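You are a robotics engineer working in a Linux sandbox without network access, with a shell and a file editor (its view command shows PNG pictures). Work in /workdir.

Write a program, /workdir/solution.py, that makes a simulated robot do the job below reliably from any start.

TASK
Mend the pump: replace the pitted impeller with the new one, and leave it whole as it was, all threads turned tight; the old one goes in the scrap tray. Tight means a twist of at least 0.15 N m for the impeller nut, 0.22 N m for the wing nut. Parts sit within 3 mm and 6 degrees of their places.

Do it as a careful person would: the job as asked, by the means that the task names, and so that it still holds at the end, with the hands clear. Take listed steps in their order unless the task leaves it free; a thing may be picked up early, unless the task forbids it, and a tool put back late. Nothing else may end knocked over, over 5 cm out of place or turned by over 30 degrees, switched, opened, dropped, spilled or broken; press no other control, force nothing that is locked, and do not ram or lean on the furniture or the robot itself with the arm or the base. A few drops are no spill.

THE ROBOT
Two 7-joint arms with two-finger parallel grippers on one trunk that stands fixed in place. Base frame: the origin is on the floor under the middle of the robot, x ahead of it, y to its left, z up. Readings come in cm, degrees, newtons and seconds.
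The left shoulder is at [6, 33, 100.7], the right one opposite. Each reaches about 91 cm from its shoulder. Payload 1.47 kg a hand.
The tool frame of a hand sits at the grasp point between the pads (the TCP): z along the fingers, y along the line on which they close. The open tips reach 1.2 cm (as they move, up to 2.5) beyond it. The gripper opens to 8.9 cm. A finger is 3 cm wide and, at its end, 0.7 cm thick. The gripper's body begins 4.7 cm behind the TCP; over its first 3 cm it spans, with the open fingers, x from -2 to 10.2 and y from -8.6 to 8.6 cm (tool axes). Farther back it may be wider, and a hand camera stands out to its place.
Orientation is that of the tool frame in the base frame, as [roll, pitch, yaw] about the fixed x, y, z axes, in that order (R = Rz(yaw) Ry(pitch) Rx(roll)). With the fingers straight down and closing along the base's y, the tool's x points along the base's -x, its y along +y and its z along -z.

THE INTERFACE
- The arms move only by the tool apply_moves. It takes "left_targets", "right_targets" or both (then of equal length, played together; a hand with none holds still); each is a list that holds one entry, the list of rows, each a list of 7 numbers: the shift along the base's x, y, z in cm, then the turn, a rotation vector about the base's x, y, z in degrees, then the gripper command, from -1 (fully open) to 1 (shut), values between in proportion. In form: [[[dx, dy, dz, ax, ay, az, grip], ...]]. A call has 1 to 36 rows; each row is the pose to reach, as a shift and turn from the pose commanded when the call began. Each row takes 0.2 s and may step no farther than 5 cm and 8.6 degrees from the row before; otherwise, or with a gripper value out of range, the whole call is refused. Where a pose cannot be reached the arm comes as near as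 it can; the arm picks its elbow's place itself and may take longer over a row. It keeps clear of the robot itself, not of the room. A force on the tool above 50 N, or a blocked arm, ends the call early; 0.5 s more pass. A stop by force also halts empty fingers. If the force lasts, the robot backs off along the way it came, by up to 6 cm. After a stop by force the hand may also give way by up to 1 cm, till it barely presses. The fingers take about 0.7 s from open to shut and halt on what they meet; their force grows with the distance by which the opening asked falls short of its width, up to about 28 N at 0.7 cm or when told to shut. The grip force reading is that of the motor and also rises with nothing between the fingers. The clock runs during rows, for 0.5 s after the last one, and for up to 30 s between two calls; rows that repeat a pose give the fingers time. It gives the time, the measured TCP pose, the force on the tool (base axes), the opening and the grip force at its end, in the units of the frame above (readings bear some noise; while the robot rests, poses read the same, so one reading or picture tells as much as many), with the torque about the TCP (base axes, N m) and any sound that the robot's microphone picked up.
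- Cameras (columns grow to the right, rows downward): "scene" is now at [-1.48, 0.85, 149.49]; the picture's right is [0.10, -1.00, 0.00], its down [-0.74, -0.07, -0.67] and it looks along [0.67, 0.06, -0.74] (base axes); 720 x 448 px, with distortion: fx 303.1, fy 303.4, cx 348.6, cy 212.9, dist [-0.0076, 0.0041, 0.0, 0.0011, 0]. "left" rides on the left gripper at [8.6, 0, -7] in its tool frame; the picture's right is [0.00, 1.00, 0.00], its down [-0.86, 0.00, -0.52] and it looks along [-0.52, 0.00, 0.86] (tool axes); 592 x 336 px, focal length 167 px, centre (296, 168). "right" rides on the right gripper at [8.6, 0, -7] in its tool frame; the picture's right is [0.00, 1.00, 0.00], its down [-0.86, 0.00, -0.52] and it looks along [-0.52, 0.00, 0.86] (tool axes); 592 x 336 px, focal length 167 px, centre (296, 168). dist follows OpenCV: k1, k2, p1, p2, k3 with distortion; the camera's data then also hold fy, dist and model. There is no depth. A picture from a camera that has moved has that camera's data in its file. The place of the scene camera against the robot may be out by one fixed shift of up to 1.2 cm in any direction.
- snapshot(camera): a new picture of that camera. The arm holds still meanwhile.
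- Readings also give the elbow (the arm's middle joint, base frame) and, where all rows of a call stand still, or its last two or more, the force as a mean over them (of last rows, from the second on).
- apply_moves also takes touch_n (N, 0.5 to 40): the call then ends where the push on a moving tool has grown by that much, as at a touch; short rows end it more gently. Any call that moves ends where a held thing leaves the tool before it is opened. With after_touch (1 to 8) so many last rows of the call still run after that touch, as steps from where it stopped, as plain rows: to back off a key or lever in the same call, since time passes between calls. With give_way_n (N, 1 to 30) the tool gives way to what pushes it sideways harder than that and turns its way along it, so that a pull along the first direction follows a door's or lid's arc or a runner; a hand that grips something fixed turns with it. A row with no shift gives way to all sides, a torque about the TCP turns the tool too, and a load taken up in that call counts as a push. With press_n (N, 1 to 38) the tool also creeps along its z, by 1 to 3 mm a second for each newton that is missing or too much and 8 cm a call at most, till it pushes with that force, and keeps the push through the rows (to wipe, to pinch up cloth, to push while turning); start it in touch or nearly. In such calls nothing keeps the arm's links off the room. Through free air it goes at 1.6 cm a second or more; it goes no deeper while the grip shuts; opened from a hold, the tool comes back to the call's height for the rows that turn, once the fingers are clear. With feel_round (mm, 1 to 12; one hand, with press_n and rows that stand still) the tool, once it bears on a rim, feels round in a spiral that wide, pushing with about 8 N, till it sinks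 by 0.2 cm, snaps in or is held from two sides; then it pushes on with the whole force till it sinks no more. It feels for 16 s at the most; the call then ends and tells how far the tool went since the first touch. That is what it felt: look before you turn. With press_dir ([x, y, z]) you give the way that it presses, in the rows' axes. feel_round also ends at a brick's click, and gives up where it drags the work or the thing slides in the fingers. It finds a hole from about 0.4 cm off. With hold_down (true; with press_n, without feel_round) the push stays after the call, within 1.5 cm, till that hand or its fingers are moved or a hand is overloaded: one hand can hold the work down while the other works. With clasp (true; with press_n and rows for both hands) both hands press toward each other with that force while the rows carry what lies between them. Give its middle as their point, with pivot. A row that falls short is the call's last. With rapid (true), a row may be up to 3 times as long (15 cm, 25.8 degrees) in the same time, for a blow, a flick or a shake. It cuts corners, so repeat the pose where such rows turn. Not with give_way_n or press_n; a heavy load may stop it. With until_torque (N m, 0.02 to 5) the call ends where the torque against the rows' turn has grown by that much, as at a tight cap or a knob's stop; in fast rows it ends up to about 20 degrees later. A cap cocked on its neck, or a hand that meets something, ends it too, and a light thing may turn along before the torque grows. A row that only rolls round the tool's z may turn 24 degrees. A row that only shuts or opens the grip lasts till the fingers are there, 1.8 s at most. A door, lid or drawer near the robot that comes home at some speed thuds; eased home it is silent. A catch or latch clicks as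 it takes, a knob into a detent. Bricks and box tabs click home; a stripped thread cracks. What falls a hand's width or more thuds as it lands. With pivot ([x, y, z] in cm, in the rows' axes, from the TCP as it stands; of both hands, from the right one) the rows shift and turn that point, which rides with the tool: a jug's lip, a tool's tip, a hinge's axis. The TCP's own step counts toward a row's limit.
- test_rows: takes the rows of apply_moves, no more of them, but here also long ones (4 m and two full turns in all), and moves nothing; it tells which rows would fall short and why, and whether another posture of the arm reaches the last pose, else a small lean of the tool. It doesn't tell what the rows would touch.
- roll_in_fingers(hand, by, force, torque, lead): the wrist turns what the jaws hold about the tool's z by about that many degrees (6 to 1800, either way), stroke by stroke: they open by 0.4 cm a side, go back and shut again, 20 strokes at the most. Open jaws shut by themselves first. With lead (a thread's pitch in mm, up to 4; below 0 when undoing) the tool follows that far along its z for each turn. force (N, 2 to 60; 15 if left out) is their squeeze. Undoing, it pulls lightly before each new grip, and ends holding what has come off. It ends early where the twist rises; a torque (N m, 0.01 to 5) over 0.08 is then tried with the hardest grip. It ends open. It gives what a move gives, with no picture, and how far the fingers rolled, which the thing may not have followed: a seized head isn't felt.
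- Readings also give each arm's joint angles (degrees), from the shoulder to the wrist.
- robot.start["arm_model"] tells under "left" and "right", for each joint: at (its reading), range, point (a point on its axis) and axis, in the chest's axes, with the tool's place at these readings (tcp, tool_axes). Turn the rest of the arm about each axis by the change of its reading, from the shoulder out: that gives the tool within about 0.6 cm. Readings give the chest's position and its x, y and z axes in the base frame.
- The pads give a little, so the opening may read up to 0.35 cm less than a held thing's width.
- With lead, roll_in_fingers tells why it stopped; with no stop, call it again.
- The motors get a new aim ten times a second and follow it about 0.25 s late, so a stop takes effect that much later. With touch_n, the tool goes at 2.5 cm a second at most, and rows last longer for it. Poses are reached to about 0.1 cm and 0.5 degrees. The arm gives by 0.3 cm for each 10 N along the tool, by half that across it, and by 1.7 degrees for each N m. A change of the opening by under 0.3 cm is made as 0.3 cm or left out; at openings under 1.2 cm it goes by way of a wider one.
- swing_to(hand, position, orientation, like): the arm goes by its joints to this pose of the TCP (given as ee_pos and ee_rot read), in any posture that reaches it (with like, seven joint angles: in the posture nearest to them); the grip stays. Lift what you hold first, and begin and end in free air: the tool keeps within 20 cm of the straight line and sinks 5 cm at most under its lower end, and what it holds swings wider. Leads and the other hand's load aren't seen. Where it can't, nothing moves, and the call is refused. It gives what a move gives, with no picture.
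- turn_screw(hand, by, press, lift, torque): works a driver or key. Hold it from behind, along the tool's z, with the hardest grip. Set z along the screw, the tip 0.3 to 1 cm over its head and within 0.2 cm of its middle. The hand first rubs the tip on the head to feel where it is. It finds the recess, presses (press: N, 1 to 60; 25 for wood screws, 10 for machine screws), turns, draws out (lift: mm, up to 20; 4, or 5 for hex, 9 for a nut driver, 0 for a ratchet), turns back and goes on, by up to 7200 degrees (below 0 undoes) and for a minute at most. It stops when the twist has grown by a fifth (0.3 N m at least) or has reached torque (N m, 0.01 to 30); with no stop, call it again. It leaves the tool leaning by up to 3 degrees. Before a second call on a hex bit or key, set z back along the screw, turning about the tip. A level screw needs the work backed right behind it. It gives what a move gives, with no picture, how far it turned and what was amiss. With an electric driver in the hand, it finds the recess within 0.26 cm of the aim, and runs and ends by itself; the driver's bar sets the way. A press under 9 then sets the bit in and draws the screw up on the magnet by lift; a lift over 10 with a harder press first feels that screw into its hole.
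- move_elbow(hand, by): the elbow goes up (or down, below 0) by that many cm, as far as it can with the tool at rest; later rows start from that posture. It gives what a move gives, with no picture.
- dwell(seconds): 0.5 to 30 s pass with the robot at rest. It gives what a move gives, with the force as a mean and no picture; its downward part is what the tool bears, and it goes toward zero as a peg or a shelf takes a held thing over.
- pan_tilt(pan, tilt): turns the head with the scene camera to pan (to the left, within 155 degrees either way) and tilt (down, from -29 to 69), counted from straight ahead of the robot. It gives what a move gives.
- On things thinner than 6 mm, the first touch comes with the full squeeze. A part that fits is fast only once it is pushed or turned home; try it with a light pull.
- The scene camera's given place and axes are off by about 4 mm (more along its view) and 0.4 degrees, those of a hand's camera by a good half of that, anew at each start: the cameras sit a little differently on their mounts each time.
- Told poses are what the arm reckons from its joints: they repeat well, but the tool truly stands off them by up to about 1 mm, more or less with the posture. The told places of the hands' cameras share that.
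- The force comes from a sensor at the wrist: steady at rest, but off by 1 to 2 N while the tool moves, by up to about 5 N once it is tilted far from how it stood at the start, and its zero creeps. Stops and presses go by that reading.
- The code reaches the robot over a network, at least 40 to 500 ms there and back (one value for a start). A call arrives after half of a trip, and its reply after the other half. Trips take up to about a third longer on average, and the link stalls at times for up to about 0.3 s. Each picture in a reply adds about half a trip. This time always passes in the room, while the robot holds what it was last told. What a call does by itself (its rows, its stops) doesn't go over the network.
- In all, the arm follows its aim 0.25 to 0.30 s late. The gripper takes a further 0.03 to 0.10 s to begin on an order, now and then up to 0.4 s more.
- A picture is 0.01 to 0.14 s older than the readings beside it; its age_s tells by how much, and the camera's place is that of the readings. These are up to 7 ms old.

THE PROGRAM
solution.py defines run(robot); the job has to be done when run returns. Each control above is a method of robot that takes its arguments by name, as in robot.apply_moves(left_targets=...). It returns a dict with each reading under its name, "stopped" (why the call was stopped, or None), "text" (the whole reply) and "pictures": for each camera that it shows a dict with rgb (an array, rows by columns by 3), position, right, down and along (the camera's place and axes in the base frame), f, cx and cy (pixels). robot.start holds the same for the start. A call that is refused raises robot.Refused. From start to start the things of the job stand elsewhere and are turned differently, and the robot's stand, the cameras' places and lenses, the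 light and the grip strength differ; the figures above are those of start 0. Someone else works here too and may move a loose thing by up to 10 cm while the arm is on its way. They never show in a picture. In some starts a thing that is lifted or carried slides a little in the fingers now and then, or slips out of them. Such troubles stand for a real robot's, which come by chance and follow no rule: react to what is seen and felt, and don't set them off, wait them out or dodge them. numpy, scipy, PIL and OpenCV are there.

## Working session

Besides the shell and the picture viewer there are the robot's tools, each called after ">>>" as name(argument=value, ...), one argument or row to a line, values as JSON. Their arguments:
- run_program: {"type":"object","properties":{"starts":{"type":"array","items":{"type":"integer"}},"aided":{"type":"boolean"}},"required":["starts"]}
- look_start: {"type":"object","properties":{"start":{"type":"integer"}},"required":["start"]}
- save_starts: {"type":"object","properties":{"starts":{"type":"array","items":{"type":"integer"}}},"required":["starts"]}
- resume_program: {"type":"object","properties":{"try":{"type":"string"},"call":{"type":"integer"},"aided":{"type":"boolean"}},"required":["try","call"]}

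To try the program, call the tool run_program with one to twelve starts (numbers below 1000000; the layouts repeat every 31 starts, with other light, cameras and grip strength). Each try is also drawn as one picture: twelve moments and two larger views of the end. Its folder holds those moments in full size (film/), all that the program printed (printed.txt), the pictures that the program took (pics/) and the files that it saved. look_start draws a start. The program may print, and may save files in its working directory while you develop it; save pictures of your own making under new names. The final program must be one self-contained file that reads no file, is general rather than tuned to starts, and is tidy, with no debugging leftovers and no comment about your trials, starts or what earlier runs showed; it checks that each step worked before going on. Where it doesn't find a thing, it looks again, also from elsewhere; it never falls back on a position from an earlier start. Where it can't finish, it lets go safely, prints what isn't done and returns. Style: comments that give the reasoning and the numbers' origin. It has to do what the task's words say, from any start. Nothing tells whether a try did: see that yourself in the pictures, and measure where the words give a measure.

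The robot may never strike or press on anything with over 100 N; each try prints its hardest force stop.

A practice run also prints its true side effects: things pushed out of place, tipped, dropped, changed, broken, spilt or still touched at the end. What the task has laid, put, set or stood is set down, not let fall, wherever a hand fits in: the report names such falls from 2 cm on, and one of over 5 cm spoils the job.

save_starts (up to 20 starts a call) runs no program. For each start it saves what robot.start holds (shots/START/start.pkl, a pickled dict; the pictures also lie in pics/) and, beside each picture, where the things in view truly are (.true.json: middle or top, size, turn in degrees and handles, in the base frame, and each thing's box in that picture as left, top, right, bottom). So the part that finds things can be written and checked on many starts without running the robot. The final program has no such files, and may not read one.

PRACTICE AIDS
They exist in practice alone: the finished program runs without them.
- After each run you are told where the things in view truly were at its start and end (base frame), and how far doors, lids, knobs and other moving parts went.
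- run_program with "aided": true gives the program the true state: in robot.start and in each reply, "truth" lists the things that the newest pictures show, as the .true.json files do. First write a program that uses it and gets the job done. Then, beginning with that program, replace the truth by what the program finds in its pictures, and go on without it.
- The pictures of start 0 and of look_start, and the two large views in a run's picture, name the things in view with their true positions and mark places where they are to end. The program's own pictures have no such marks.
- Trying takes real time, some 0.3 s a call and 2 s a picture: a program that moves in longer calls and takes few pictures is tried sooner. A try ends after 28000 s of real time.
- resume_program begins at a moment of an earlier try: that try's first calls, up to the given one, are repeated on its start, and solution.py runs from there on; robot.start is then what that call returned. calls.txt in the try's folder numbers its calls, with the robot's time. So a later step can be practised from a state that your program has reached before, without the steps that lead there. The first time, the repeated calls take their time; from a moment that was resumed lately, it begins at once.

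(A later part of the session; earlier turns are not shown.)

```bash
cd /workdir; grep -ho '"name": "leaflet"[^}]*' shots/*/pics/*.true.json | sort | uniq | cut -c1-150 | head -40; python3 - <<'E'
import pickle,numpy as np
from scipy.spatial.transform import Rotation as Rot
np.set_printoptions(precision=3,suppress=True,linewidth=200)
for s in range(0,31,3):
    d=pickle.load(open(f'shots/{s}/start.pkl','rb'))
    for h in ('left','right'):
        p=d['pictures'][h]; R=Rot.from_euler('xyz',d[h+'_ee_rot'],degrees=True).as_matrix()
        print(s,h,R.T@(p['position']-np.array(d[h+'_ee_pos'])),R.T@p['along'],R.T@p['right'],p['f'],p['cx'],p['cy'],p['rgb'].shape,p.get('dist'),d[h+'_grip_width'])
    p=d['pictures']['scene']; print('   ',p['position'],p['f'],p['cx'],p['cy'],p['rgb'].shape,p.get('dist'))
import cv2
ims=[]
for s in range(0,30):
    d=pickle.load(open(f'shots/{s}/start.pkl','rb'))
    ims.append(cv2.resize(d['pictures']['left']['rgb'][:,:,::-1],(355,202),interpolation=cv2.INTER_AREA))
cv2.imwrite('m.png',np.vstack([np.hstack(ims[i*5:i*5+5]) for i in range(6)]))
E
```

```text
0 left [ 8.642 -0.05  -7.095] [-0.517  0.002  0.856] [ 0.001  1.    -0.001] 166.6 296.0 168.0 (336, 592, 3) None 8.87
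0 right [ 8.58   0.035 -7.07 ] [-0.517  0.003  0.856] [ 0.003  1.    -0.002] 166.6 296.0 168.0 (336, 592, 3) None 8.87
    [ -1.48   0.85 149.49] 303.1 348.6 212.9 (448, 720, 3) [-0.008  0.004  0.     0.001  0.   ]
3 left [ 8.57 -0.05 -7.04] [-0.516  0.     0.857] [-0.  1. -0.] 166.6 296.0 168.0 (336, 592, 3) None 8.88
3 right [ 8.6   0.   -7.02] [-0.516  0.     0.857] [-0.001  1.    -0.001] 166.6 296.0 168.0 (336, 592, 3) None 8.88
    [ -1.3    1.34 149.86] 367.1 348.6 212.9 (448, 720, 3) [-0.008  0.004  0.     0.001  0.   ]
6 left [ 8.525  0.047 -7.06 ] [-0.517 -0.002  0.856] [0.    1.    0.003] 166.6 296.0 168.0 (336, 592, 3) None 8.89
6 right [ 8.55  0.   -7.02] [-0.517 -0.001  0.856] [0.    1.    0.002] 166.6 296.0 168.0 (336, 592, 3) None 8.89
    [ -1.81   1.24 149.11] 310.3 348.6 212.9 (448, 720, 3) [-0.008  0.004  0.     0.001  0.   ]
9 left [ 8.618  0.05  -7.055] [-0.517  0.001  0.856] [ 0.002  1.    -0.001] 166.6 296.0 168.0 (336, 592, 3) None 8.88
9 right [ 8.52 -0.   -7.07] [-0.516  0.001  0.856] [ 0.001  1.    -0.001] 166.6 296.0 168.0 (336, 592, 3) None 8.88
    [ -1.38   0.77 149.62] 296.7 348.6 212.9 (448, 720, 3) [-0.008  0.004  0.     0.001  0.   ]
12 left [ 8.55   0.048 -7.05 ] [-0.517 -0.     0.856] [-0.001  1.    -0.   ] 166.6 296.0 168.0 (336, 592, 3) None 8.89
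12 right [ 8.56  -0.005 -7.05 ] [-0.516 -0.001  0.856] [-0.002  1.     0.   ] 166.6 296.0 168.0 (336, 592, 3) None 8.89
    [ -1.23  -0.13 149.82] 356.4 348.6 212.9 (448, 720, 3) [-0.008  0.004  0.     0.001  0.   ]
15 left [ 8.53   0.052 -7.06 ] [-0.516 -0.     0.856] [-0.001  1.    -0.   ] 166.6 296.0 168.0 (336, 592, 3) None 8.88
15 right [ 8.568 -0.032 -7.035] [-0.517  0.001  0.856] [ 0.     1.    -0.001] 166.6 296.0 168.0 (336, 592, 3) None 8.88
    [ -1.13   0.45 149.98] 296.5 348.6 212.9 (448, 720, 3) [-0.008  0.004  0.     0.001  0.   ]
18 left [ 8.51 -0.01 -7.02] [-0.518 -0.002  0.855] [-0.002  1.     0.001] 166.6 296.0 168.0 (336, 592, 3) None 8.88
18 right [ 8.58 -0.01 -7.03] [-0.517 -0.002  0.856] [-0.002  1.     0.001] 166.6 296.0 168.0 (336, 592, 3) None 8.88
    [ -1.26   0.49 149.78] 381.9 348.6 212.9 (448, 720, 3) [-0.008  0.004  0.     0.001  0.   ]
21 left [ 8.58   0.087 -7.06 ] [-0.517  0.001  0.856] [0.001 1.    0.   ] 166.6 296.0 168.0 (336, 592, 3) None 8.88
21 right [ 8.528 -0.008 -7.035] [-0.518  0.001  0.856] [ 0.     1.    -0.001] 166.6 296.0 168.0 (336, 592, 3) None 8.88
    [ -1.49   1.5  149.6 ] 291.1 348.6 212.9 (448, 720, 3) [-0.008  0.004  0.     0.001  0.   ]
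24 left [ 8.538 -0.05  -7.055] [-0.517 -0.     0.856] [-0.001  1.    -0.   ] 166.6 296.0 168.0 (336, 592, 3) None 8.88
24 right [ 8.582 -0.025 -7.045] [-0.517 -0.001  0.856] [-0.001  1.     0.   ] 166.6 296.0 168.0 (336, 592, 3) None 8.88
    [ -1.47   0.83 149.5 ] 358.7 348.6 212.9 (448, 720, 3) [-0.008  0.004  0.     0.001  0.   ]
27 left [ 8.49 -0.06 -7.04] [-0.517  0.001  0.856] [ 0.001  1.    -0.   ] 166.6 296.0 168.0 (336, 592, 3) None 8.87
27 right [ 8.6   -0.013 -7.06 ] [-0.518  0.001  0.856] [0.001 1.    0.   ] 166.6 296.0 168.0 (336, 592, 3) None 8.87
    [ -1.31   0.9  149.76] 338.4 348.6 212.9 (448, 720, 3) [-0.008  0.004  0.     0.001  0.   ]
30 left [ 8.592  0.107 -7.075] [-0.518 -0.001  0.855] [-0.001  1.     0.   ] 166.6 296.0 168.0 (336, 592, 3) None 8.88
30 right [ 8.55  0.01 -7.01] [-0.518 -0.     0.855] [-0.001  1.     0.   ] 166.6 296.0 168.0 (336, 592, 3) None 8.88
    [ -1.68  -1.28 149.29] 317.4 348.6 212.9 (448, 720, 3) [-0.008  0.004  0.     0.001  0.   ]
```

View /workdir/m.png

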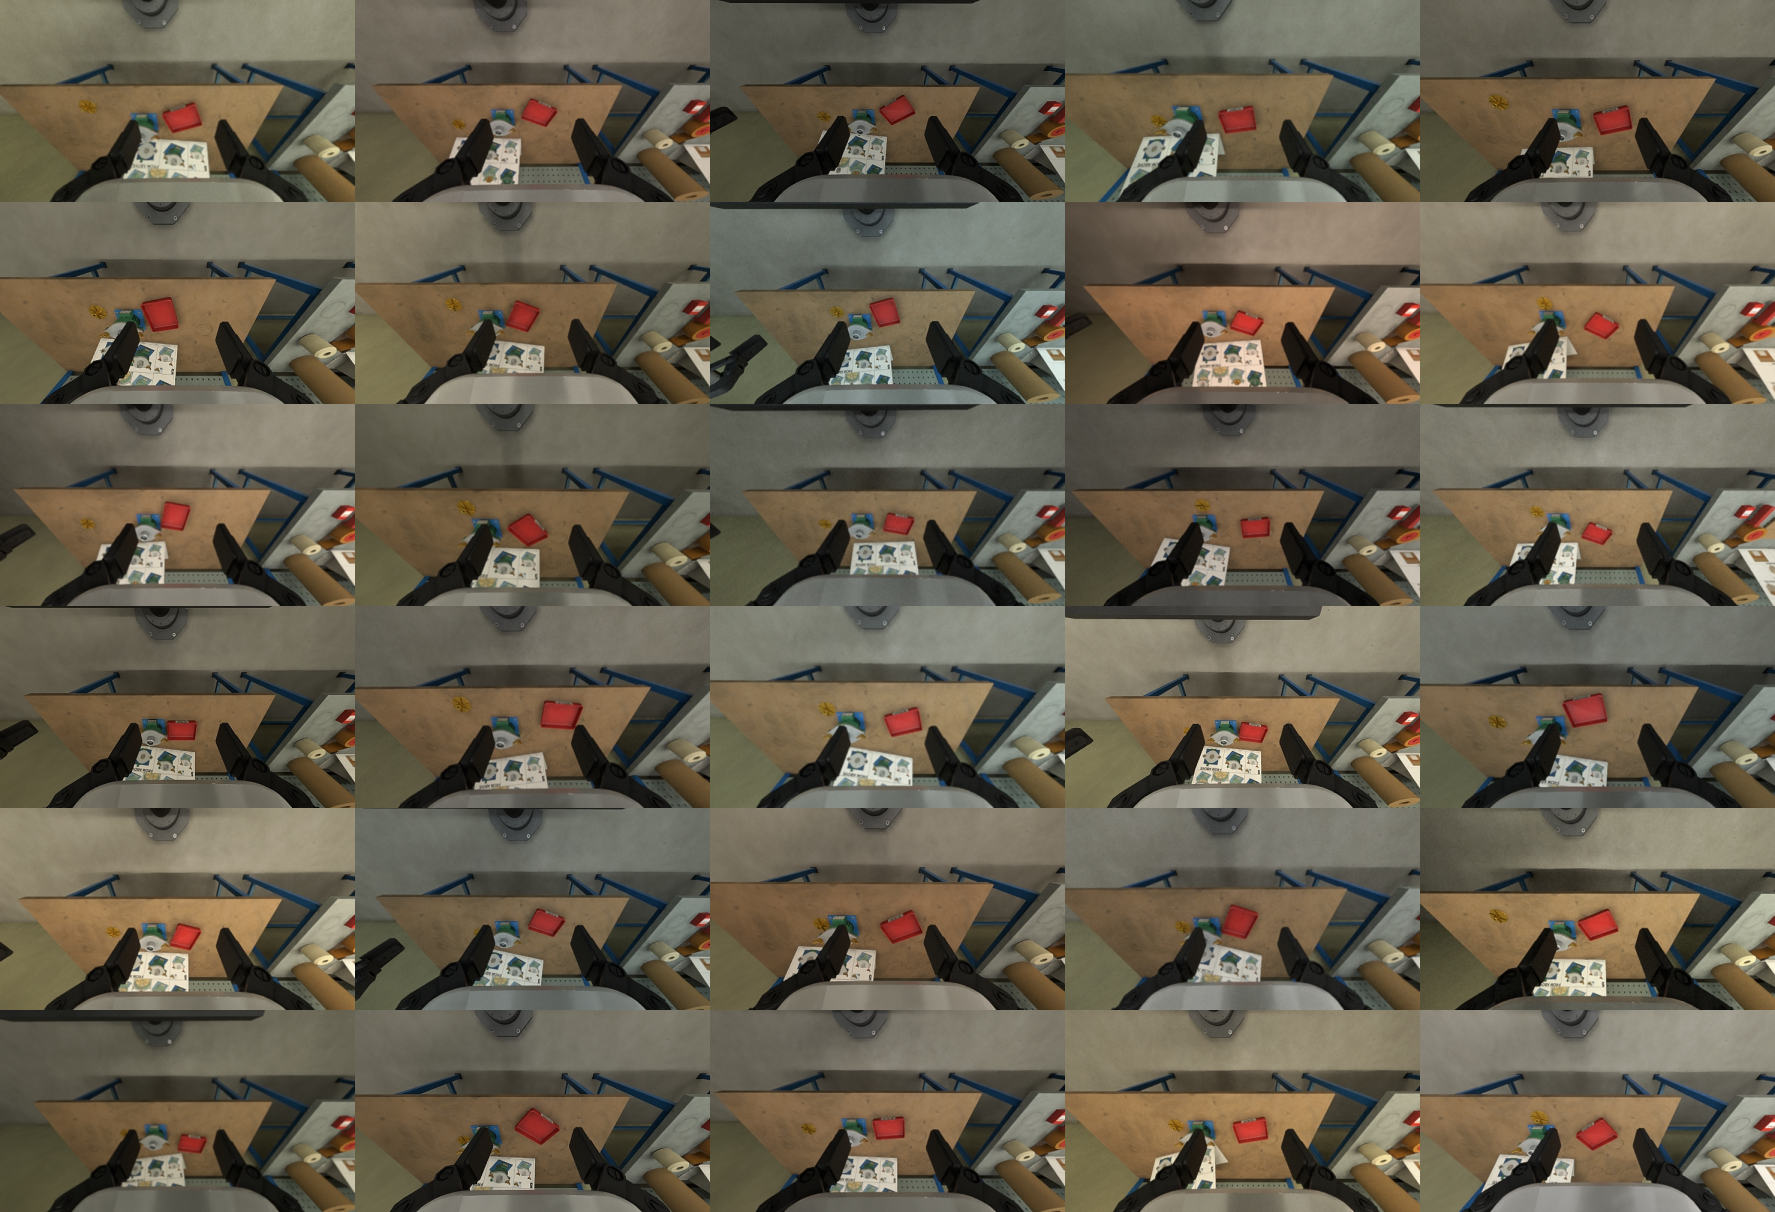

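```bash
cd /workdir && ls && cat lib0.py && cat mont.py && ls runs
```

```text
lib0.py
m.png
m2.png
mont.py
pics
runs
shots
solution.py
start0
summ.py
import numpy as np, cv2, pickle, json
from scipy.spatial.transform import Rotation as Rot
np.set_printoptions(precision=3,suppress=True,linewidth=200)
def R_of(rpy): return Rot.from_euler('xyz', rpy, degrees=True)
def down(yaw=0, pitch=0, roll=0):
    return Rot.from_euler('z', yaw, degrees=True)*Rot.from_euler('y', -pitch, degrees=True)*Rot.from_euler('x', roll, degrees=True)*R_of([180,0,180])
def G(w): return float(np.clip(1-2*w/8.87,-1,1))
STD=('t','left_ee','right_ee','left_force','right_force','left_ft','right_ft','left_grip','right_grip','left_joint','right_joint','left_elbow','right_elbow','chest','head','left joints','right joints','left_mean','right_mean','stops so far')
class Bot:
    def __init__(s, robot):
        s.r=robot; s.last=robot.start; s.grip={'left':-1,'right':-1}; s.n=0
    def pos(s,h): return np.array(s.last[h+'_ee_pos'],float)
    def rot(s,h): return R_of(s.last[h+'_ee_rot'])
    def yaw(s,h):
        x=s.rot(h).apply([-1,0,0]); a=np.degrees(np.arctan2(x[1],x[0]))
        q=s.last[h+'_joint angles'][6]
        est=(q+155) if h=='left' else -(q+155)
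        return a+360*np.round((est-a)/360)
    def call(s,name,**k):
        s.last=getattr(s.r,name)(**k)
        ex=[l for l in s.last['text'].split('\n') if not (l.startswith(STD) and (l.startswith('t:') or not l.startswith('t')) ) and l.strip()]
        if ex: print('   >>',name,' | '.join(ex))
        return s.last
    def show(s,h,tag=''):
        l=s.last
        print(tag,'t',l['t'],h[0],l[h+'_ee_pos'],l[h+'_ee_rot'][:2],round(s.yaw(h),1),'F',l[h+'_force'],'T',l[h+'_ft_torque'],'w',l[h+'_grip_width'],l[h+'_gripper_force'],'q7',l[h+'_joint angles'][6],'q4',l[h+'_joint angles'][3])
    def rows(s,h,rows,**k):
        s.grip[h]=rows[-1][6]
        return s.call('apply_moves',**{h+'_targets':[[[float(x) for x in r] for r in rows]]},**k)
    def move(s,h,p=None,R=None,grip=None,step=3.,astep=7.,**k):
        p0=s.pos(h);R0=s.rot(h)
        d=np.zeros(3) if p is None else np.array(p,float)-p0
        rv=np.zeros(3) if R is None else (R*R0.inv()).as_rotvec(degrees=True)
        n=max(1,int(np.ceil(max(np.linalg.norm(d)/step,np.linalg.norm(rv)/astep))))
        if grip is not None: s.grip[h]=grip
        n=min(n,36)
        return s.rows(h,[list(d*i/n)+list(rv*i/n)+[s.grip[h]] for i in range(1,n+1)],**k)
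    def go(s,h,p,yaw,pitch=0,grip=None):
        while abs(yaw-s.yaw(h))>170:
            s.move(h,None,down(s.yaw(h)+np.sign(yaw-s.yaw(h))*150,pitch))
        s.move(h,p,down(yaw,pitch),grip); s.move(h,p,down(yaw,pitch))
    def shift(s,h,d,n=None,step=2.,**k):
        d=np.array(d,float); n=n or max(1,int(np.ceil(np.linalg.norm(d)/step)))
        return s.rows(h,[list(d*i/n)+[0,0,0,s.grip[h]] for i in range(1,n+1)],**k)
    def spin(s,h,a,dz=0,astep=20,**k):
        n=int(np.ceil(abs(a)/astep))
        return s.rows(h,[[0,0,dz*i/n,0,0,a*i/n,s.grip[h]] for i in range(1,n+1)],**k)
    def jaws(s,h,g,**k): return s.rows(h,[[0,0,0,0,0,0,g]],**k)
    def snap(s,cam,name):
        r=s.r.snapshot(camera=cam); p=r['pictures'][cam]
        pickle.dump({'pic':p,'truth':r.get('truth'),'read':{k:v for k,v in s.last.items() if k not in('pictures',)}},open(name+'.pkl','wb'))
        cv2.imwrite(name+'.png',p['rgb'][:,:,::-1]); s.truth=r.get('truth'); return p
    def tr(s,*names):
        for x in (s.truth or []):
            if any(n in x['name'] for n in names): print('    TRUTH',x)
def tr(b,*names):
    for x in b.last.get('truth') or []:
        if any(n in x['name'] for n in names) and 'centre' in x: print('      T',x['name'],x['centre'],x['yaw'],x['tilt'],x['foot_top_z'])
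def stroke_rows(n,sign,lead,wopen=4.6,ang=180,k=8):
    rows=[];z=0
    for i in range(n):
        rows.append([0,0,z,0,0,0,1])
        for j in range(1,k+1): rows.append([0,0,z+lead*j/k,0,0,sign*ang*j/k,1])
        z+=lead
        rows.append([0,0,z,0,0,sign*ang,G(wopen)])
        for j in range(k-1,-1,-1): rows.append([0,0,z,0,0,sign*ang*j/k,G(wopen)])
    return rows
def setdown(b,h,w):
    b.shift(h,[0,0,-2.0],n=8,touch_n=2.5); b.show(h,'setdown'); b.jaws(h,G(w))
def find(b,name,near=None):
    c=[x for x in b.last['truth'] if x['name']==name and 'centre' in x]
    if near is not None: c.sort(key=lambda x:np.linalg.norm(np.array(x['centre'][:2])-near))
    return c[0]
import sys,cv2,numpy as np,glob
# usage: mont.py dir ncol scale [crop x0,y0,x1,y1] names...
d=sys.argv[1]; nc=int(sys.argv[2]); k=float(sys.argv[3]); names=sys.argv[4:]
crop=None
if ',' in names[0]: crop=[int(v) for v in names.pop(0).split(',')]
if d=='last': d=sorted(glob.glob('/workdir/runs/*'))[-1]
ims=[]
for n in names:
    im=cv2.imread(f'{d}/{n}.png')
    if crop: im=im[crop[1]:crop[3],crop[0]:crop[2]]
    else: im=cv2.resize(im,(592,336))
    im=cv2.resize(im,None,fx=k,fy=k,interpolation=cv2.INTER_CUBIC); cv2.putText(im,n,(5,18),0,0.6,(0,255,255),2); ims.append(im)
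while len(ims)%nc: ims.append(ims[0]*0)
cv2.imwrite('/workdir/m.png',np.vstack([np.hstack(ims[i:i+nc]) for i in range(0,len(ims),nc)]))
003_start0
004_start0
005_start0
006_start0
007_start0
007_start4
008_start0
009_start0
010_start0
011_start0
012_start0
```

```bash
cd /workdir && ls shots/0 shots/0/pics && cat shots/0/pics/000_scene.true.json && cat shots/0/pics/000_scene.json && cat summ.py && python summ.py
```

```text
shots/0:
pics
start.pkl

shots/0/pics:
000_left.json
000_left.png
000_left.true.json
000_right.json
000_right.png
000_right.true.json
000_scene.json
000_scene.png
000_scene.true.json
{"time_s": 0.0, "things": [{"name": "new impeller", "centre": [58.0, -19.8, 75.3], "size": [7.6, 7.6, 2.6], "yaw": -58.0, "tilt": 0, "foot_top_z": [74.0, 76.6], "box": [422, 226, 447, 247]}, {"name": "pump cover", "centre": [68.0, 5.0, 83.2], "size": [16.0, 10.8, 3.6], "yaw": -90.0, "tilt": 0, "foot_top_z": [81.4, 85.0], "box": [333, 179, 383, 204]}, {"name": "wing nut", "centre": [68.0, 11.8, 83.4], "size": [3.8, 1.7, 2.3], "yaw": -90.0, "tilt": 0, "foot_top_z": [82.3, 84.6], "box": [331, 183, 343, 191]}, {"name": "wing nut", "centre": [68.0, -1.8, 83.4], "size": [3.8, 1.7, 2.3], "yaw": -90.0, "tilt": 0, "foot_top_z": [82.3, 84.6], "box": [374, 186, 386, 193]}, {"name": "scrap tray", "top": [64.1, 23.8, 74.4], "size": [15.4, 12.4], "yaw": -69.0}, {"name": "scrap tray", "centre": [64.1, 23.8, 75.5], "size": [16.0, 13.0, 3.0], "yaw": -69.0, "tilt": 0, "foot_top_z": [74.0, 77.0], "box": [273, 190, 327, 231]}]}{"position": [-1.48, 0.85, 149.49], "right": [0.0967, -0.9953, 0.0], "down": [-0.7405, -0.0719, -0.6682], "along": [0.6651, 0.0646, -0.744], "f": 303.1, "cx": 348.6, "cy": 212.9, "fy": 303.4, "dist": [-0.0076, 0.0041, 0.0, 0.0011, 0], "model": "radial", "age_s": 0.038}import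 json,pickle,sys
for s in range(31):
    try: t=json.load(open(f'shots/{s}/pics/000_scene.true.json'))
    except Exception as e: continue
    d=pickle.load(open(f'shots/{s}/start.pkl','rb'))
    print(s, d['head pan, tilt'], d['left_ee_pos'],d['right_ee_pos'], d['chest position'])
    for x in t['things']:
        if 'centre' in x: print('    ',x['name'],x['centre'],x['size'],x['yaw'])
0 [5.5, 48.1] [40.94, 21.51, 104.9] [42.22, -18.91, 106.01] [-0.0, 0.01, 100.7]
     new impeller [58.0, -19.8, 75.3] [7.6, 7.6, 2.6] -58.0
     pump cover [68.0, 5.0, 83.2] [16.0, 10.8, 3.6] -90.0
     wing nut [68.0, 11.8, 83.4] [3.8, 1.7, 2.3] -90.0
     wing nut [68.0, -1.8, 83.4] [3.8, 1.7, 2.3] -90.0
     scrap tray [64.1, 23.8, 75.5] [16.0, 13.0, 3.0] -69.0
1 [11.6, 46.7] [37.97, 26.44, 111.95] [37.13, -12.62, 110.35] [-0.01, -0.01, 100.7]
     new impeller [72.8, -17.4, 75.3] [7.6, 7.6, 2.6] 173.0
     pump cover [68.0, 10.0, 83.2] [16.0, 10.8, 3.6] -90.0
     wing nut [68.0, 16.8, 83.4] [3.8, 1.7, 2.3] -90.0
     wing nut [68.0, 3.2, 83.4] [3.8, 1.7, 2.3] -90.0
2 [-4.1, 49.8] [36.64, 13.82, 112.82] [40.62, -22.15, 105.35] [0.01, -0.02, 100.7]
     new impeller [67.2, -23.6, 75.3] [7.6, 7.6, 2.6] 14.0
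     pump cover [68.0, 0.0, 83.2] [16.0, 10.8, 3.6] -90.0
     impeller nut [68.0, 0.0, 83.2] [2.2, 2.2, 1.6] -90.0
     wing nut [68.0, 6.8, 83.4] [3.8, 1.7, 2.3] -90.0
     wing nut [68.0, -6.8, 83.4] [3.8, 1.7, 2.3] -90.0
3 [8.6, 45.7] [45.53, 30.58, 103.92] [43.11, -16.84, 106.88] [-0.01, 0.01, 100.69]
     new impeller [70.8, -10.7, 75.3] [7.6, 7.6, 2.6] 76.0
     pump cover [68.0, 5.0, 83.2] [16.0, 10.8, 3.6] -90.0
     impeller nut [68.0, 5.0, 83.2] [2.2, 2.2, 1.6] -90.0
     wing nut [68.0, 11.8, 83.4] [3.8, 1.7, 2.3] -90.0
     wing nut [68.0, -1.8, 83.4] [3.8, 1.7, 2.3] -90.0
     scrap tray [68.9, 28.4, 75.5] [16.0, 13.0, 3.0] -79.0
4 [0.3, 48.0] [43.93, 14.53, 103.8] [40.91, -21.49, 108.43] [-0.01, 0.01, 100.71]
     new impeller [58.2, -27.9, 75.3] [7.6, 7.6, 2.6] -1.0
     pump cover [68.0, 0.0, 83.2] [16.0, 10.8, 3.6] -90.0
     impeller nut [68.0, 0.0, 83.2] [2.2, 2.2, 1.6] -90.0
     wing nut [68.0, 6.8, 83.4] [3.8, 1.7, 2.3] -90.0
     wing nut [68.0, -6.8, 83.4] [3.8, 1.7, 2.3] -90.0
     scrap tray [67.8, 21.9, 75.5] [16.0, 13.0, 3.0] -73.0
5 [-8.6, 47.4] [44.58, 12.41, 104.33] [34.1, -19.26, 112.76] [-0.01, -0.0, 100.7]
     new impeller [63.4, -24.2, 75.3] [7.6, 7.6, 2.6] 162.0
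     pump cover [68.0, -10.0, 83.2] [16.0, 10.8, 3.6] -90.0
     wing nut [68.0, -3.2, 83.4] [3.8, 1.7, 2.3] -90.0
     wing nut [68.0, -16.8, 83.4] [3.8, 1.7, 2.3] -90.0
     scrap tray [64.2, 5.0, 75.5] [16.0, 13.0, 3.0] 12.0
6 [8.4, 50.6] [40.8, 21.83, 109.0] [37.3, -11.93, 112.9] [0.0, 0.01, 100.71]
     new impeller [58.5, -17.2, 75.3] [7.6, 7.6, 2.6] 35.0
     pump cover [68.0, 0.0, 83.2] [16.0, 10.8, 3.6] -90.0
     wing nut [68.0, 6.8, 83.4] [3.8, 1.7, 2.3] -90.0
     wing nut [68.0, -6.8, 83.4] [3.8, 1.7, 2.3] -90.0
     scrap tray [65.4, 16.8, 75.5] [16.0, 13.0, 3.0] -24.0
7 [6.2, 47.8] [35.71, 16.12, 112.33] [44.02, -14.36, 106.71] [-0.0, 0.01, 100.68]
     new impeller [60.4, -11.8, 75.3] [7.6, 7.6, 2.6] -15.0
     pump cover [68.0, 0.0, 83.2] [16.0, 10.8, 3.6] -90.0
     wing nut [68.0, 6.8, 83.4] [3.8, 1.7, 2.3] -90.0
     wing nut [68.0, -6.8, 83.4] [3.8, 1.7, 2.3] -90.0
     scrap tray [60.3, 15.1, 75.5] [16.0, 13.0, 3.0] 17.0
8 [8.6, 45.0] [38.39, 25.83, 111.72] [44.31, -13.29, 102.6] [-0.0, 0.0, 100.69]
     new impeller [78.1, 0.7, 75.3] [7.6, 7.6, 2.6] -103.0
     pump cover [68.0, 10.0, 83.2] [16.0, 10.8, 3.6] -90.0
     impeller nut [68.0, 10.0, 83.2] [2.2, 2.2, 1.6] -90.0
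     wing nut [68.0, 16.8, 83.4] [3.8, 1.7, 2.3] -90.0
     wing nut [68.0, 3.2, 83.4] [3.8, 1.7, 2.3] -90.0
9 [5.0, 47.2] [39.22, 24.57, 109.81] [43.96, -14.51, 104.39] [0.0, 0.01, 100.7]
     new impeller [57.4, -2.0, 75.3] [7.6, 7.6, 2.6] -79.0
     pump cover [68.0, 0.0, 83.2] [16.0, 10.8, 3.6] -90.0
     wing nut [68.0, 6.8, 83.4] [3.8, 1.7, 2.3] -90.0
     wing nut [68.0, -6.8, 83.4] [3.8, 1.7, 2.3] -90.0
10 [-1.6, 47.2] [38.51, 25.61, 110.54] [45.22, -9.95, 103.27] [-0.0, -0.01, 100.7]
     new impeller [68.6, -24.9, 75.3] [7.6, 7.6, 2.6] -157.0
     pump cover [68.0, 10.0, 83.2] [16.0, 10.8, 3.6] -90.0
     wing nut [68.0, 16.8, 83.4] [3.8, 1.7, 2.3] -90.0
     wing nut [68.0, 3.2, 83.4] [3.8, 1.7, 2.3] -90.0
     scrap tray [62.7, 24.8, 75.5] [16.0, 13.0, 3.0] -12.0
11 [2.2, 47.3] [40.87, 21.69, 103.28] [44.24, -13.54, 104.85] [0.0, 0.01, 100.7]
     new impeller [56.0, -6.5, 75.3] [7.6, 7.6, 2.6] -6.0
     pump cover [68.0, 0.0, 83.2] [16.0, 10.8, 3.6] -90.0
     impeller nut [68.0, 0.0, 83.2] [2.2, 2.2, 1.6] -90.0
     wing nut [68.0, 6.8, 83.4] [3.8, 1.7, 2.3] -90.0
     wing nut [68.0, -6.8, 83.4] [3.8, 1.7, 2.3] -90.0
     scrap tray [68.0, 20.0, 75.5] [16.0, 13.0, 3.0] -143.0
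12 [-0.8, 46.0] [36.2, 14.93, 113.37] [36.73, -13.44, 111.92] [0.01, 0.02, 100.7]
     new impeller [69.7, -23.6, 75.3] [7.6, 7.6, 2.6] -108.0
     pump cover [68.0, 0.0, 83.2] [16.0, 10.8, 3.6] -90.0
     impeller nut [68.0, 0.0, 83.2] [2.2, 2.2, 1.6] -90.0
     wing nut [68.0, 6.8, 83.4] [3.8, 1.7, 2.3] -90.0
     wing nut [68.0, -6.8, 83.4] [3.8, 1.7, 2.3] -90.0
13 [8.4, 50.1] [37.53, 11.27, 110.85] [34.53, -18.53, 111.23] [0.01, 0.01, 100.7]
     new impeller [56.0, -9.2, 75.3] [7.6, 7.6, 2.6] 10.0
     pump cover [68.0, -10.0, 83.2] [16.0, 10.8, 3.6] -90.0
     impeller nut [68.0, -10.0, 83.2] [2.2, 2.2, 1.6] -90.0
     wing nut [68.0, -3.2, 83.4] [3.8, 1.7, 2.3] -90.0
     wing nut [68.0, -16.8, 83.4] [3.8, 1.7, 2.3] -90.0
14 [-1.4, 46.8] [36.98, 12.71, 113.12] [32.37, -22.07, 113.27] [0.02, 0.01, 100.69]
     new impeller [60.8, -21.2, 75.3] [7.6, 7.6, 2.6] 17.0
     pump cover [68.0, -10.0, 83.2] [16.0, 10.8, 3.6] -90.0
     impeller nut [68.0, -10.0, 83.2] [2.2, 2.2, 1.6] -90.0
     wing nut [68.0, -3.2, 83.4] [3.8, 1.7, 2.3] -90.0
     wing nut [68.0, -16.8, 83.4] [3.8, 1.7, 2.3] -90.0
15 [2.8, 44.9] [36.8, 13.35, 110.07] [41.64, -20.27, 103.58] [0.01, 0.01, 100.7]
     new impeller [73.5, -10.3, 75.3] [7.6, 7.6, 2.6] 143.0
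     pump cover [68.0, 0.0, 83.2] [16.0, 10.8, 3.6] -90.0
     wing nut [68.0, 6.8, 83.4] [3.8, 1.7, 2.3] -90.0
     wing nut [68.0, -6.8, 83.4] [3.8, 1.7, 2.3] -90.0
16 [5.2, 48.6] [42.52, 18.14, 104.59] [37.61, -10.98, 108.89] [0.0, 0.01, 100.71]
     new impeller [55.1, -12.0, 75.3] [7.6, 7.6, 2.6] 146.0
     pump cover [68.0, 5.0, 83.2] [16.0, 10.8, 3.6] -90.0
     impeller nut [68.0, 5.0, 83.2] [2.2, 2.2, 1.6] -90.0
     wing nut [68.0, 11.8, 83.4] [3.8, 1.7, 2.3] -90.0
     wing nut [68.0, -1.8, 83.4] [3.8, 1.7, 2.3] -90.0
     scrap tray [60.3, 30.4, 75.5] [16.0, 13.0, 3.0] -96.0
17 [-2.6, 46.3] [44.51, 12.61, 105.71] [36.95, -13.0, 110.46] [-0.02, -0.0, 100.7]
     new impeller [60.4, -14.8, 75.3] [7.6, 7.6, 2.6] -140.0
     pump cover [68.0, -5.0, 83.2] [16.0, 10.8, 3.6] -90.0
     wing nut [68.0, 1.8, 83.4] [3.8, 1.7, 2.3] -90.0
     wing nut [68.0, -11.8, 83.4] [3.8, 1.7, 2.3] -90.0
     scrap tray [67.0, 20.4, 75.5] [16.0, 13.0, 3.0] -72.0
18 [3.1, 46.2] [33.96, 19.5, 112.74] [37.69, -10.74, 109.23] [-0.01, 0.02, 100.7]
     new impeller [71.0, -12.9, 75.3] [7.6, 7.6, 2.6] -108.0
     pump cover [68.0, 10.0, 83.2] [16.0, 10.8, 3.6] -90.0
     impeller nut [68.0, 10.0, 83.2] [2.2, 2.2, 1.6] -90.0
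     wing nut [68.0, 16.8, 83.4] [3.8, 1.7, 2.3] -90.0
     wing nut [68.0, 3.2, 83.4] [3.8, 1.7, 2.3] -90.0
19 [-12.7, 50.9] [43.22, 16.49, 103.55] [39.43, -24.25, 111.66] [0.01, -0.01, 100.69]
     new impeller [65.2, -30.1, 75.3] [7.6, 7.6, 2.6] -41.0
     pump cover [68.0, -5.0, 83.2] [16.0, 10.8, 3.6] -90.0
     wing nut [68.0, 1.8, 83.4] [3.8, 1.7, 2.3] -90.0
     wing nut [68.0, -11.8, 83.4] [3.8, 1.7, 2.3] -90.0
     scrap tray [58.2, 11.7, 75.5] [16.0, 13.0, 3.0] -77.0
20 [0.4, 46.0] [37.02, 12.8, 108.02] [41.85, -19.87, 105.47] [0.0, -0.02, 100.69]
     new impeller [68.1, -23.0, 75.3] [7.6, 7.6, 2.6] -156.0
     pump cover [68.0, 0.0, 83.2] [16.0, 10.8, 3.6] -90.0
     impeller nut [68.0, 0.0, 83.2] [2.2, 2.2, 1.6] -90.0
     wing nut [68.0, 6.8, 83.4] [3.8, 1.7, 2.3] -90.0
     wing nut [68.0, -6.8, 83.4] [3.8, 1.7, 2.3] -90.0
21 [9.7, 47.4] [36.53, 14.14, 109.89] [43.49, -15.83, 105.42] [0.01, -0.0, 100.68]
     new impeller [71.2, -16.6, 75.3] [7.6, 7.6, 2.6] -57.0
     pump cover [68.0, 0.0, 83.2] [16.0, 10.8, 3.6] -90.0
     wing nut [68.0, 6.8, 83.4] [3.8, 1.7, 2.3] -90.0
     wing nut [68.0, -6.8, 83.4] [3.8, 1.7, 2.3] -90.0
     scrap tray [62.2, 21.4, 75.5] [16.0, 13.0, 3.0] -113.0
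22 [-0.3, 46.4] [45.15, 10.26, 103.26] [40.07, -23.05, 108.43] [0.02, -0.01, 100.7]
     new impeller [67.3, -20.5, 75.3] [7.6, 7.6, 2.6] -71.0
     pump cover [68.0, -10.0, 83.2] [16.0, 10.8, 3.6] -90.0
     impeller nut [68.0, -10.0, 83.2] [2.2, 2.2, 1.6] -90.0
     wing nut [68.0, -3.2, 83.4] [3.8, 1.7, 2.3] -90.0
     wing nut [68.0, -16.8, 83.4] [3.8, 1.7, 2.3] -90.0
     scrap tray [68.0, 16.8, 75.5] [16.0, 13.0, 3.0] -62.0
23 [1.8, 36.1] [42.93, 17.35, 105.13] [42.98, -17.19, 105.78] [0.01, -0.01, 100.7]
     new impeller [67.6, -12.6, 75.3] [7.6, 7.6, 2.6] 165.0
     pump cover [68.0, 0.0, 83.2] [16.0, 10.8, 3.6] -90.0
     impeller nut [68.0, 0.0, 83.2] [2.2, 2.2, 1.6] -90.0
     wing nut [68.0, 6.8, 83.4] [3.8, 1.7, 2.3] -90.0
     wing nut [68.0, -6.8, 83.4] [3.8, 1.7, 2.3] -90.0
     scrap tray [63.9, 15.8, 75.5] [16.0, 13.0, 3.0] 159.0
24 [5.4, 48.0] [40.49, 22.47, 105.83] [37.57, -11.05, 108.06] [-0.02, -0.02, 100.69]
     new impeller [59.2, -23.7, 75.3] [7.6, 7.6, 2.6] -21.0
     pump cover [68.0, 5.0, 83.2] [16.0, 10.8, 3.6] -90.0
     impeller nut [68.0, 5.0, 83.2] [2.2, 2.2, 1.6] -90.0
     wing nut [68.0, 11.8, 83.4] [3.8, 1.7, 2.3] -90.0
     wing nut [68.0, -1.8, 83.4] [3.8, 1.7, 2.3] -90.0
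     scrap tray [63.8, 23.0, 75.5] [16.0, 13.0, 3.0] 116.0
25 [9.6, 46.4] [34.92, 17.76, 111.57] [36.12, -15.17, 109.37] [0.0, -0.02, 100.69]
     new impeller [69.2, -13.1, 75.3] [7.6, 7.6, 2.6] 116.0
     pump cover [68.0, 5.0, 83.2] [16.0, 10.8, 3.6] -90.0
     impeller nut [68.0, 5.0, 83.2] [2.2, 2.2, 1.6] -90.0
     wing nut [68.0, 11.8, 83.4] [3.8, 1.7, 2.3] -90.0
     wing nut [68.0, -1.8, 83.4] [3.8, 1.7, 2.3] -90.0
26 [12.4, 47.5] [40.82, 21.77, 102.95] [41.64, -20.25, 102.62] [0.02, 0.0, 100.71]
     new impeller [72.3, -12.1, 75.3] [7.6, 7.6, 2.6] -71.0
     pump cover [68.0, 0.0, 83.2] [16.0, 10.8, 3.6] -90.0
     impeller nut [68.0, 0.0, 83.2] [2.2, 2.2, 1.6] -90.0
     wing nut [68.0, 6.8, 83.4] [3.8, 1.7, 2.3] -90.0
     wing nut [68.0, -6.8, 83.4] [3.8, 1.7, 2.3] -90.0
     scrap tray [62.0, 24.0, 75.5] [16.0, 13.0, 3.0] -129.0
27 [5.8, 46.3] [40.26, 22.8, 109.14] [35.38, -16.78, 110.59] [0.0, -0.0, 100.69]
     new impeller [69.0, -20.7, 75.3] [7.6, 7.6, 2.6] -75.0
     pump cover [68.0, 5.0, 83.2] [16.0, 10.8, 3.6] -90.0
     impeller nut [68.0, 5.0, 83.2] [2.2, 2.2, 1.6] -90.0
     wing nut [68.0, 11.8, 83.4] [3.8, 1.7, 2.3] -90.0
     wing nut [68.0, -1.8, 83.4] [3.8, 1.7, 2.3] -90.0
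     scrap tray [67.3, 23.7, 75.5] [16.0, 13.0, 3.0] -84.0
28 [4.3, 46.1] [41.18, 21.12, 106.55] [34.98, -17.64, 111.98] [0.02, -0.0, 100.71]
     new impeller [65.0, -12.6, 75.3] [7.6, 7.6, 2.6] 112.0
     pump cover [68.0, 0.0, 83.2] [16.0, 10.8, 3.6] -90.0
     impeller nut [68.0, 0.0, 83.2] [2.2, 2.2, 1.6] -90.0
     wing nut [68.0, 6.8, 83.4] [3.8, 1.7, 2.3] -90.0
     wing nut [68.0, -6.8, 83.4] [3.8, 1.7, 2.3] -90.0
     scrap tray [67.2, 25.2, 75.5] [16.0, 13.0, 3.0] -77.0
29 [9.4, 49.8] [41.0, 21.44, 103.29] [36.49, -14.19, 108.22] [0.0, -0.02, 100.7]
     new impeller [58.0, -4.3, 75.3] [7.6, 7.6, 2.6] -69.0
     pump cover [68.0, -5.0, 83.2] [16.0, 10.8, 3.6] -90.0
     wing nut [68.0, 1.8, 83.4] [3.8, 1.7, 2.3] -90.0
     wing nut [68.0, -11.8, 83.4] [3.8, 1.7, 2.3] -90.0
     scrap tray [66.9, 21.2, 75.5] [16.0, 13.0, 3.0] -52.0
30 [-8.5, 49.4] [42.06, 19.32, 107.08] [41.38, -20.66, 104.29] [0.01, 0.0, 100.69]
     new impeller [63.8, -26.5, 75.3] [7.6, 7.6, 2.6] -54.0
     pump cover [68.0, 0.0, 83.2] [16.0, 10.8, 3.6] -90.0
     impeller nut [68.0, 0.0, 83.2] [2.2, 2.2, 1.6] -90.0
     wing nut [68.0, 6.8, 83.4] [3.8, 1.7, 2.3] -90.0
     wing nut [68.0, -6.8, 83.4] [3.8, 1.7, 2.3] -90.0
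     scrap tray [69.5, 17.0, 75.5] [16.0, 13.0, 3.0] -114.0
```

```bash
cd /workdir && python mont.py runs/007_start0 2 1.5 left_w0 left_c0 left_n0 left_n1; ls runs/007_start0 runs/008_start0 runs/009_start0 runs/004_start0 runs/011_start0 runs/012_start0| grep -v pkl | tr '\n' ' '
```

```text
runs/004_start0: a0.png a1.png a2.png a3.png a4.png a5.png a6.png a7.png b0.png b1.png b2.png b3.png calls.txt film film.png pics printed.txt solution.py w0.png w2.png w4.png w6.png w8.png  runs/007_start0: c0.png c1.png c2.png c3.png c4.png c5.png c6.png calls.txt film film.png left_w0.png left_w1.png left_w2.png left_w3.png left_w4.png left_w5.png n0.png n1.png n2.png n3.png pics printed.txt right_w0.png right_w1.png right_w2.png right_w3.png right_w4.png right_w5.png s0.png solution.py  runs/008_start0: calls.txt e0.png e1.png e2.png e3.png film film.png i0.png i1.png i2.png i3.png i4.png i5.png n4.png n5.png n6.png n7.png n8.png o0.png o1.png o2.png o3.png o4.png pics printed.txt solution.py  runs/009_start0: calls.txt e0.png e1.png e2.png film film.png i1.png i3.png i4.png i5.png o2.png o3.png o4.png pics printed.txt solution.py  runs/011_start0: calls.txt f0.png f1.png f2.png f3.png film film.png i1.png i4.png pics printed.txt solution.py  runs/012_start0: c0.png c1.png calls.txt f3.png film film.png pics printed.txt solution.py w0.png w1.png w2.png [ WARN:0@0.022] global loadsave.cpp:275 findDecoder imread_('runs/007_start0/left_c0.png'): can't open/read file: check file path/integrity
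Traceback (most recent call last):
  File "/workdir/mont.py", line 11, in <module>
    else: im=cv2.resize(im,(592,336))
             ~~~~~~~~~~^^^^^^^^^^^^^^
cv2.error: OpenCV(4.12.0) /io/opencv/modules/imgproc/src/resize.cpp:4208: error: (-215:Assertion failed) !ssize.empty() in function 'resize'
```

View /workdir/start0/pics/000_scene.png

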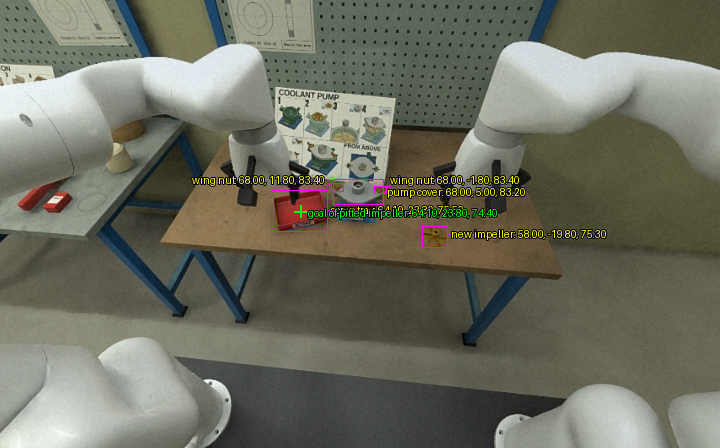

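```bash
cd /workdir && python mont.py runs/007_start0 2 1.5 left_w0 c0 n0 n1 c2 c4
```

```text
(no output)
```

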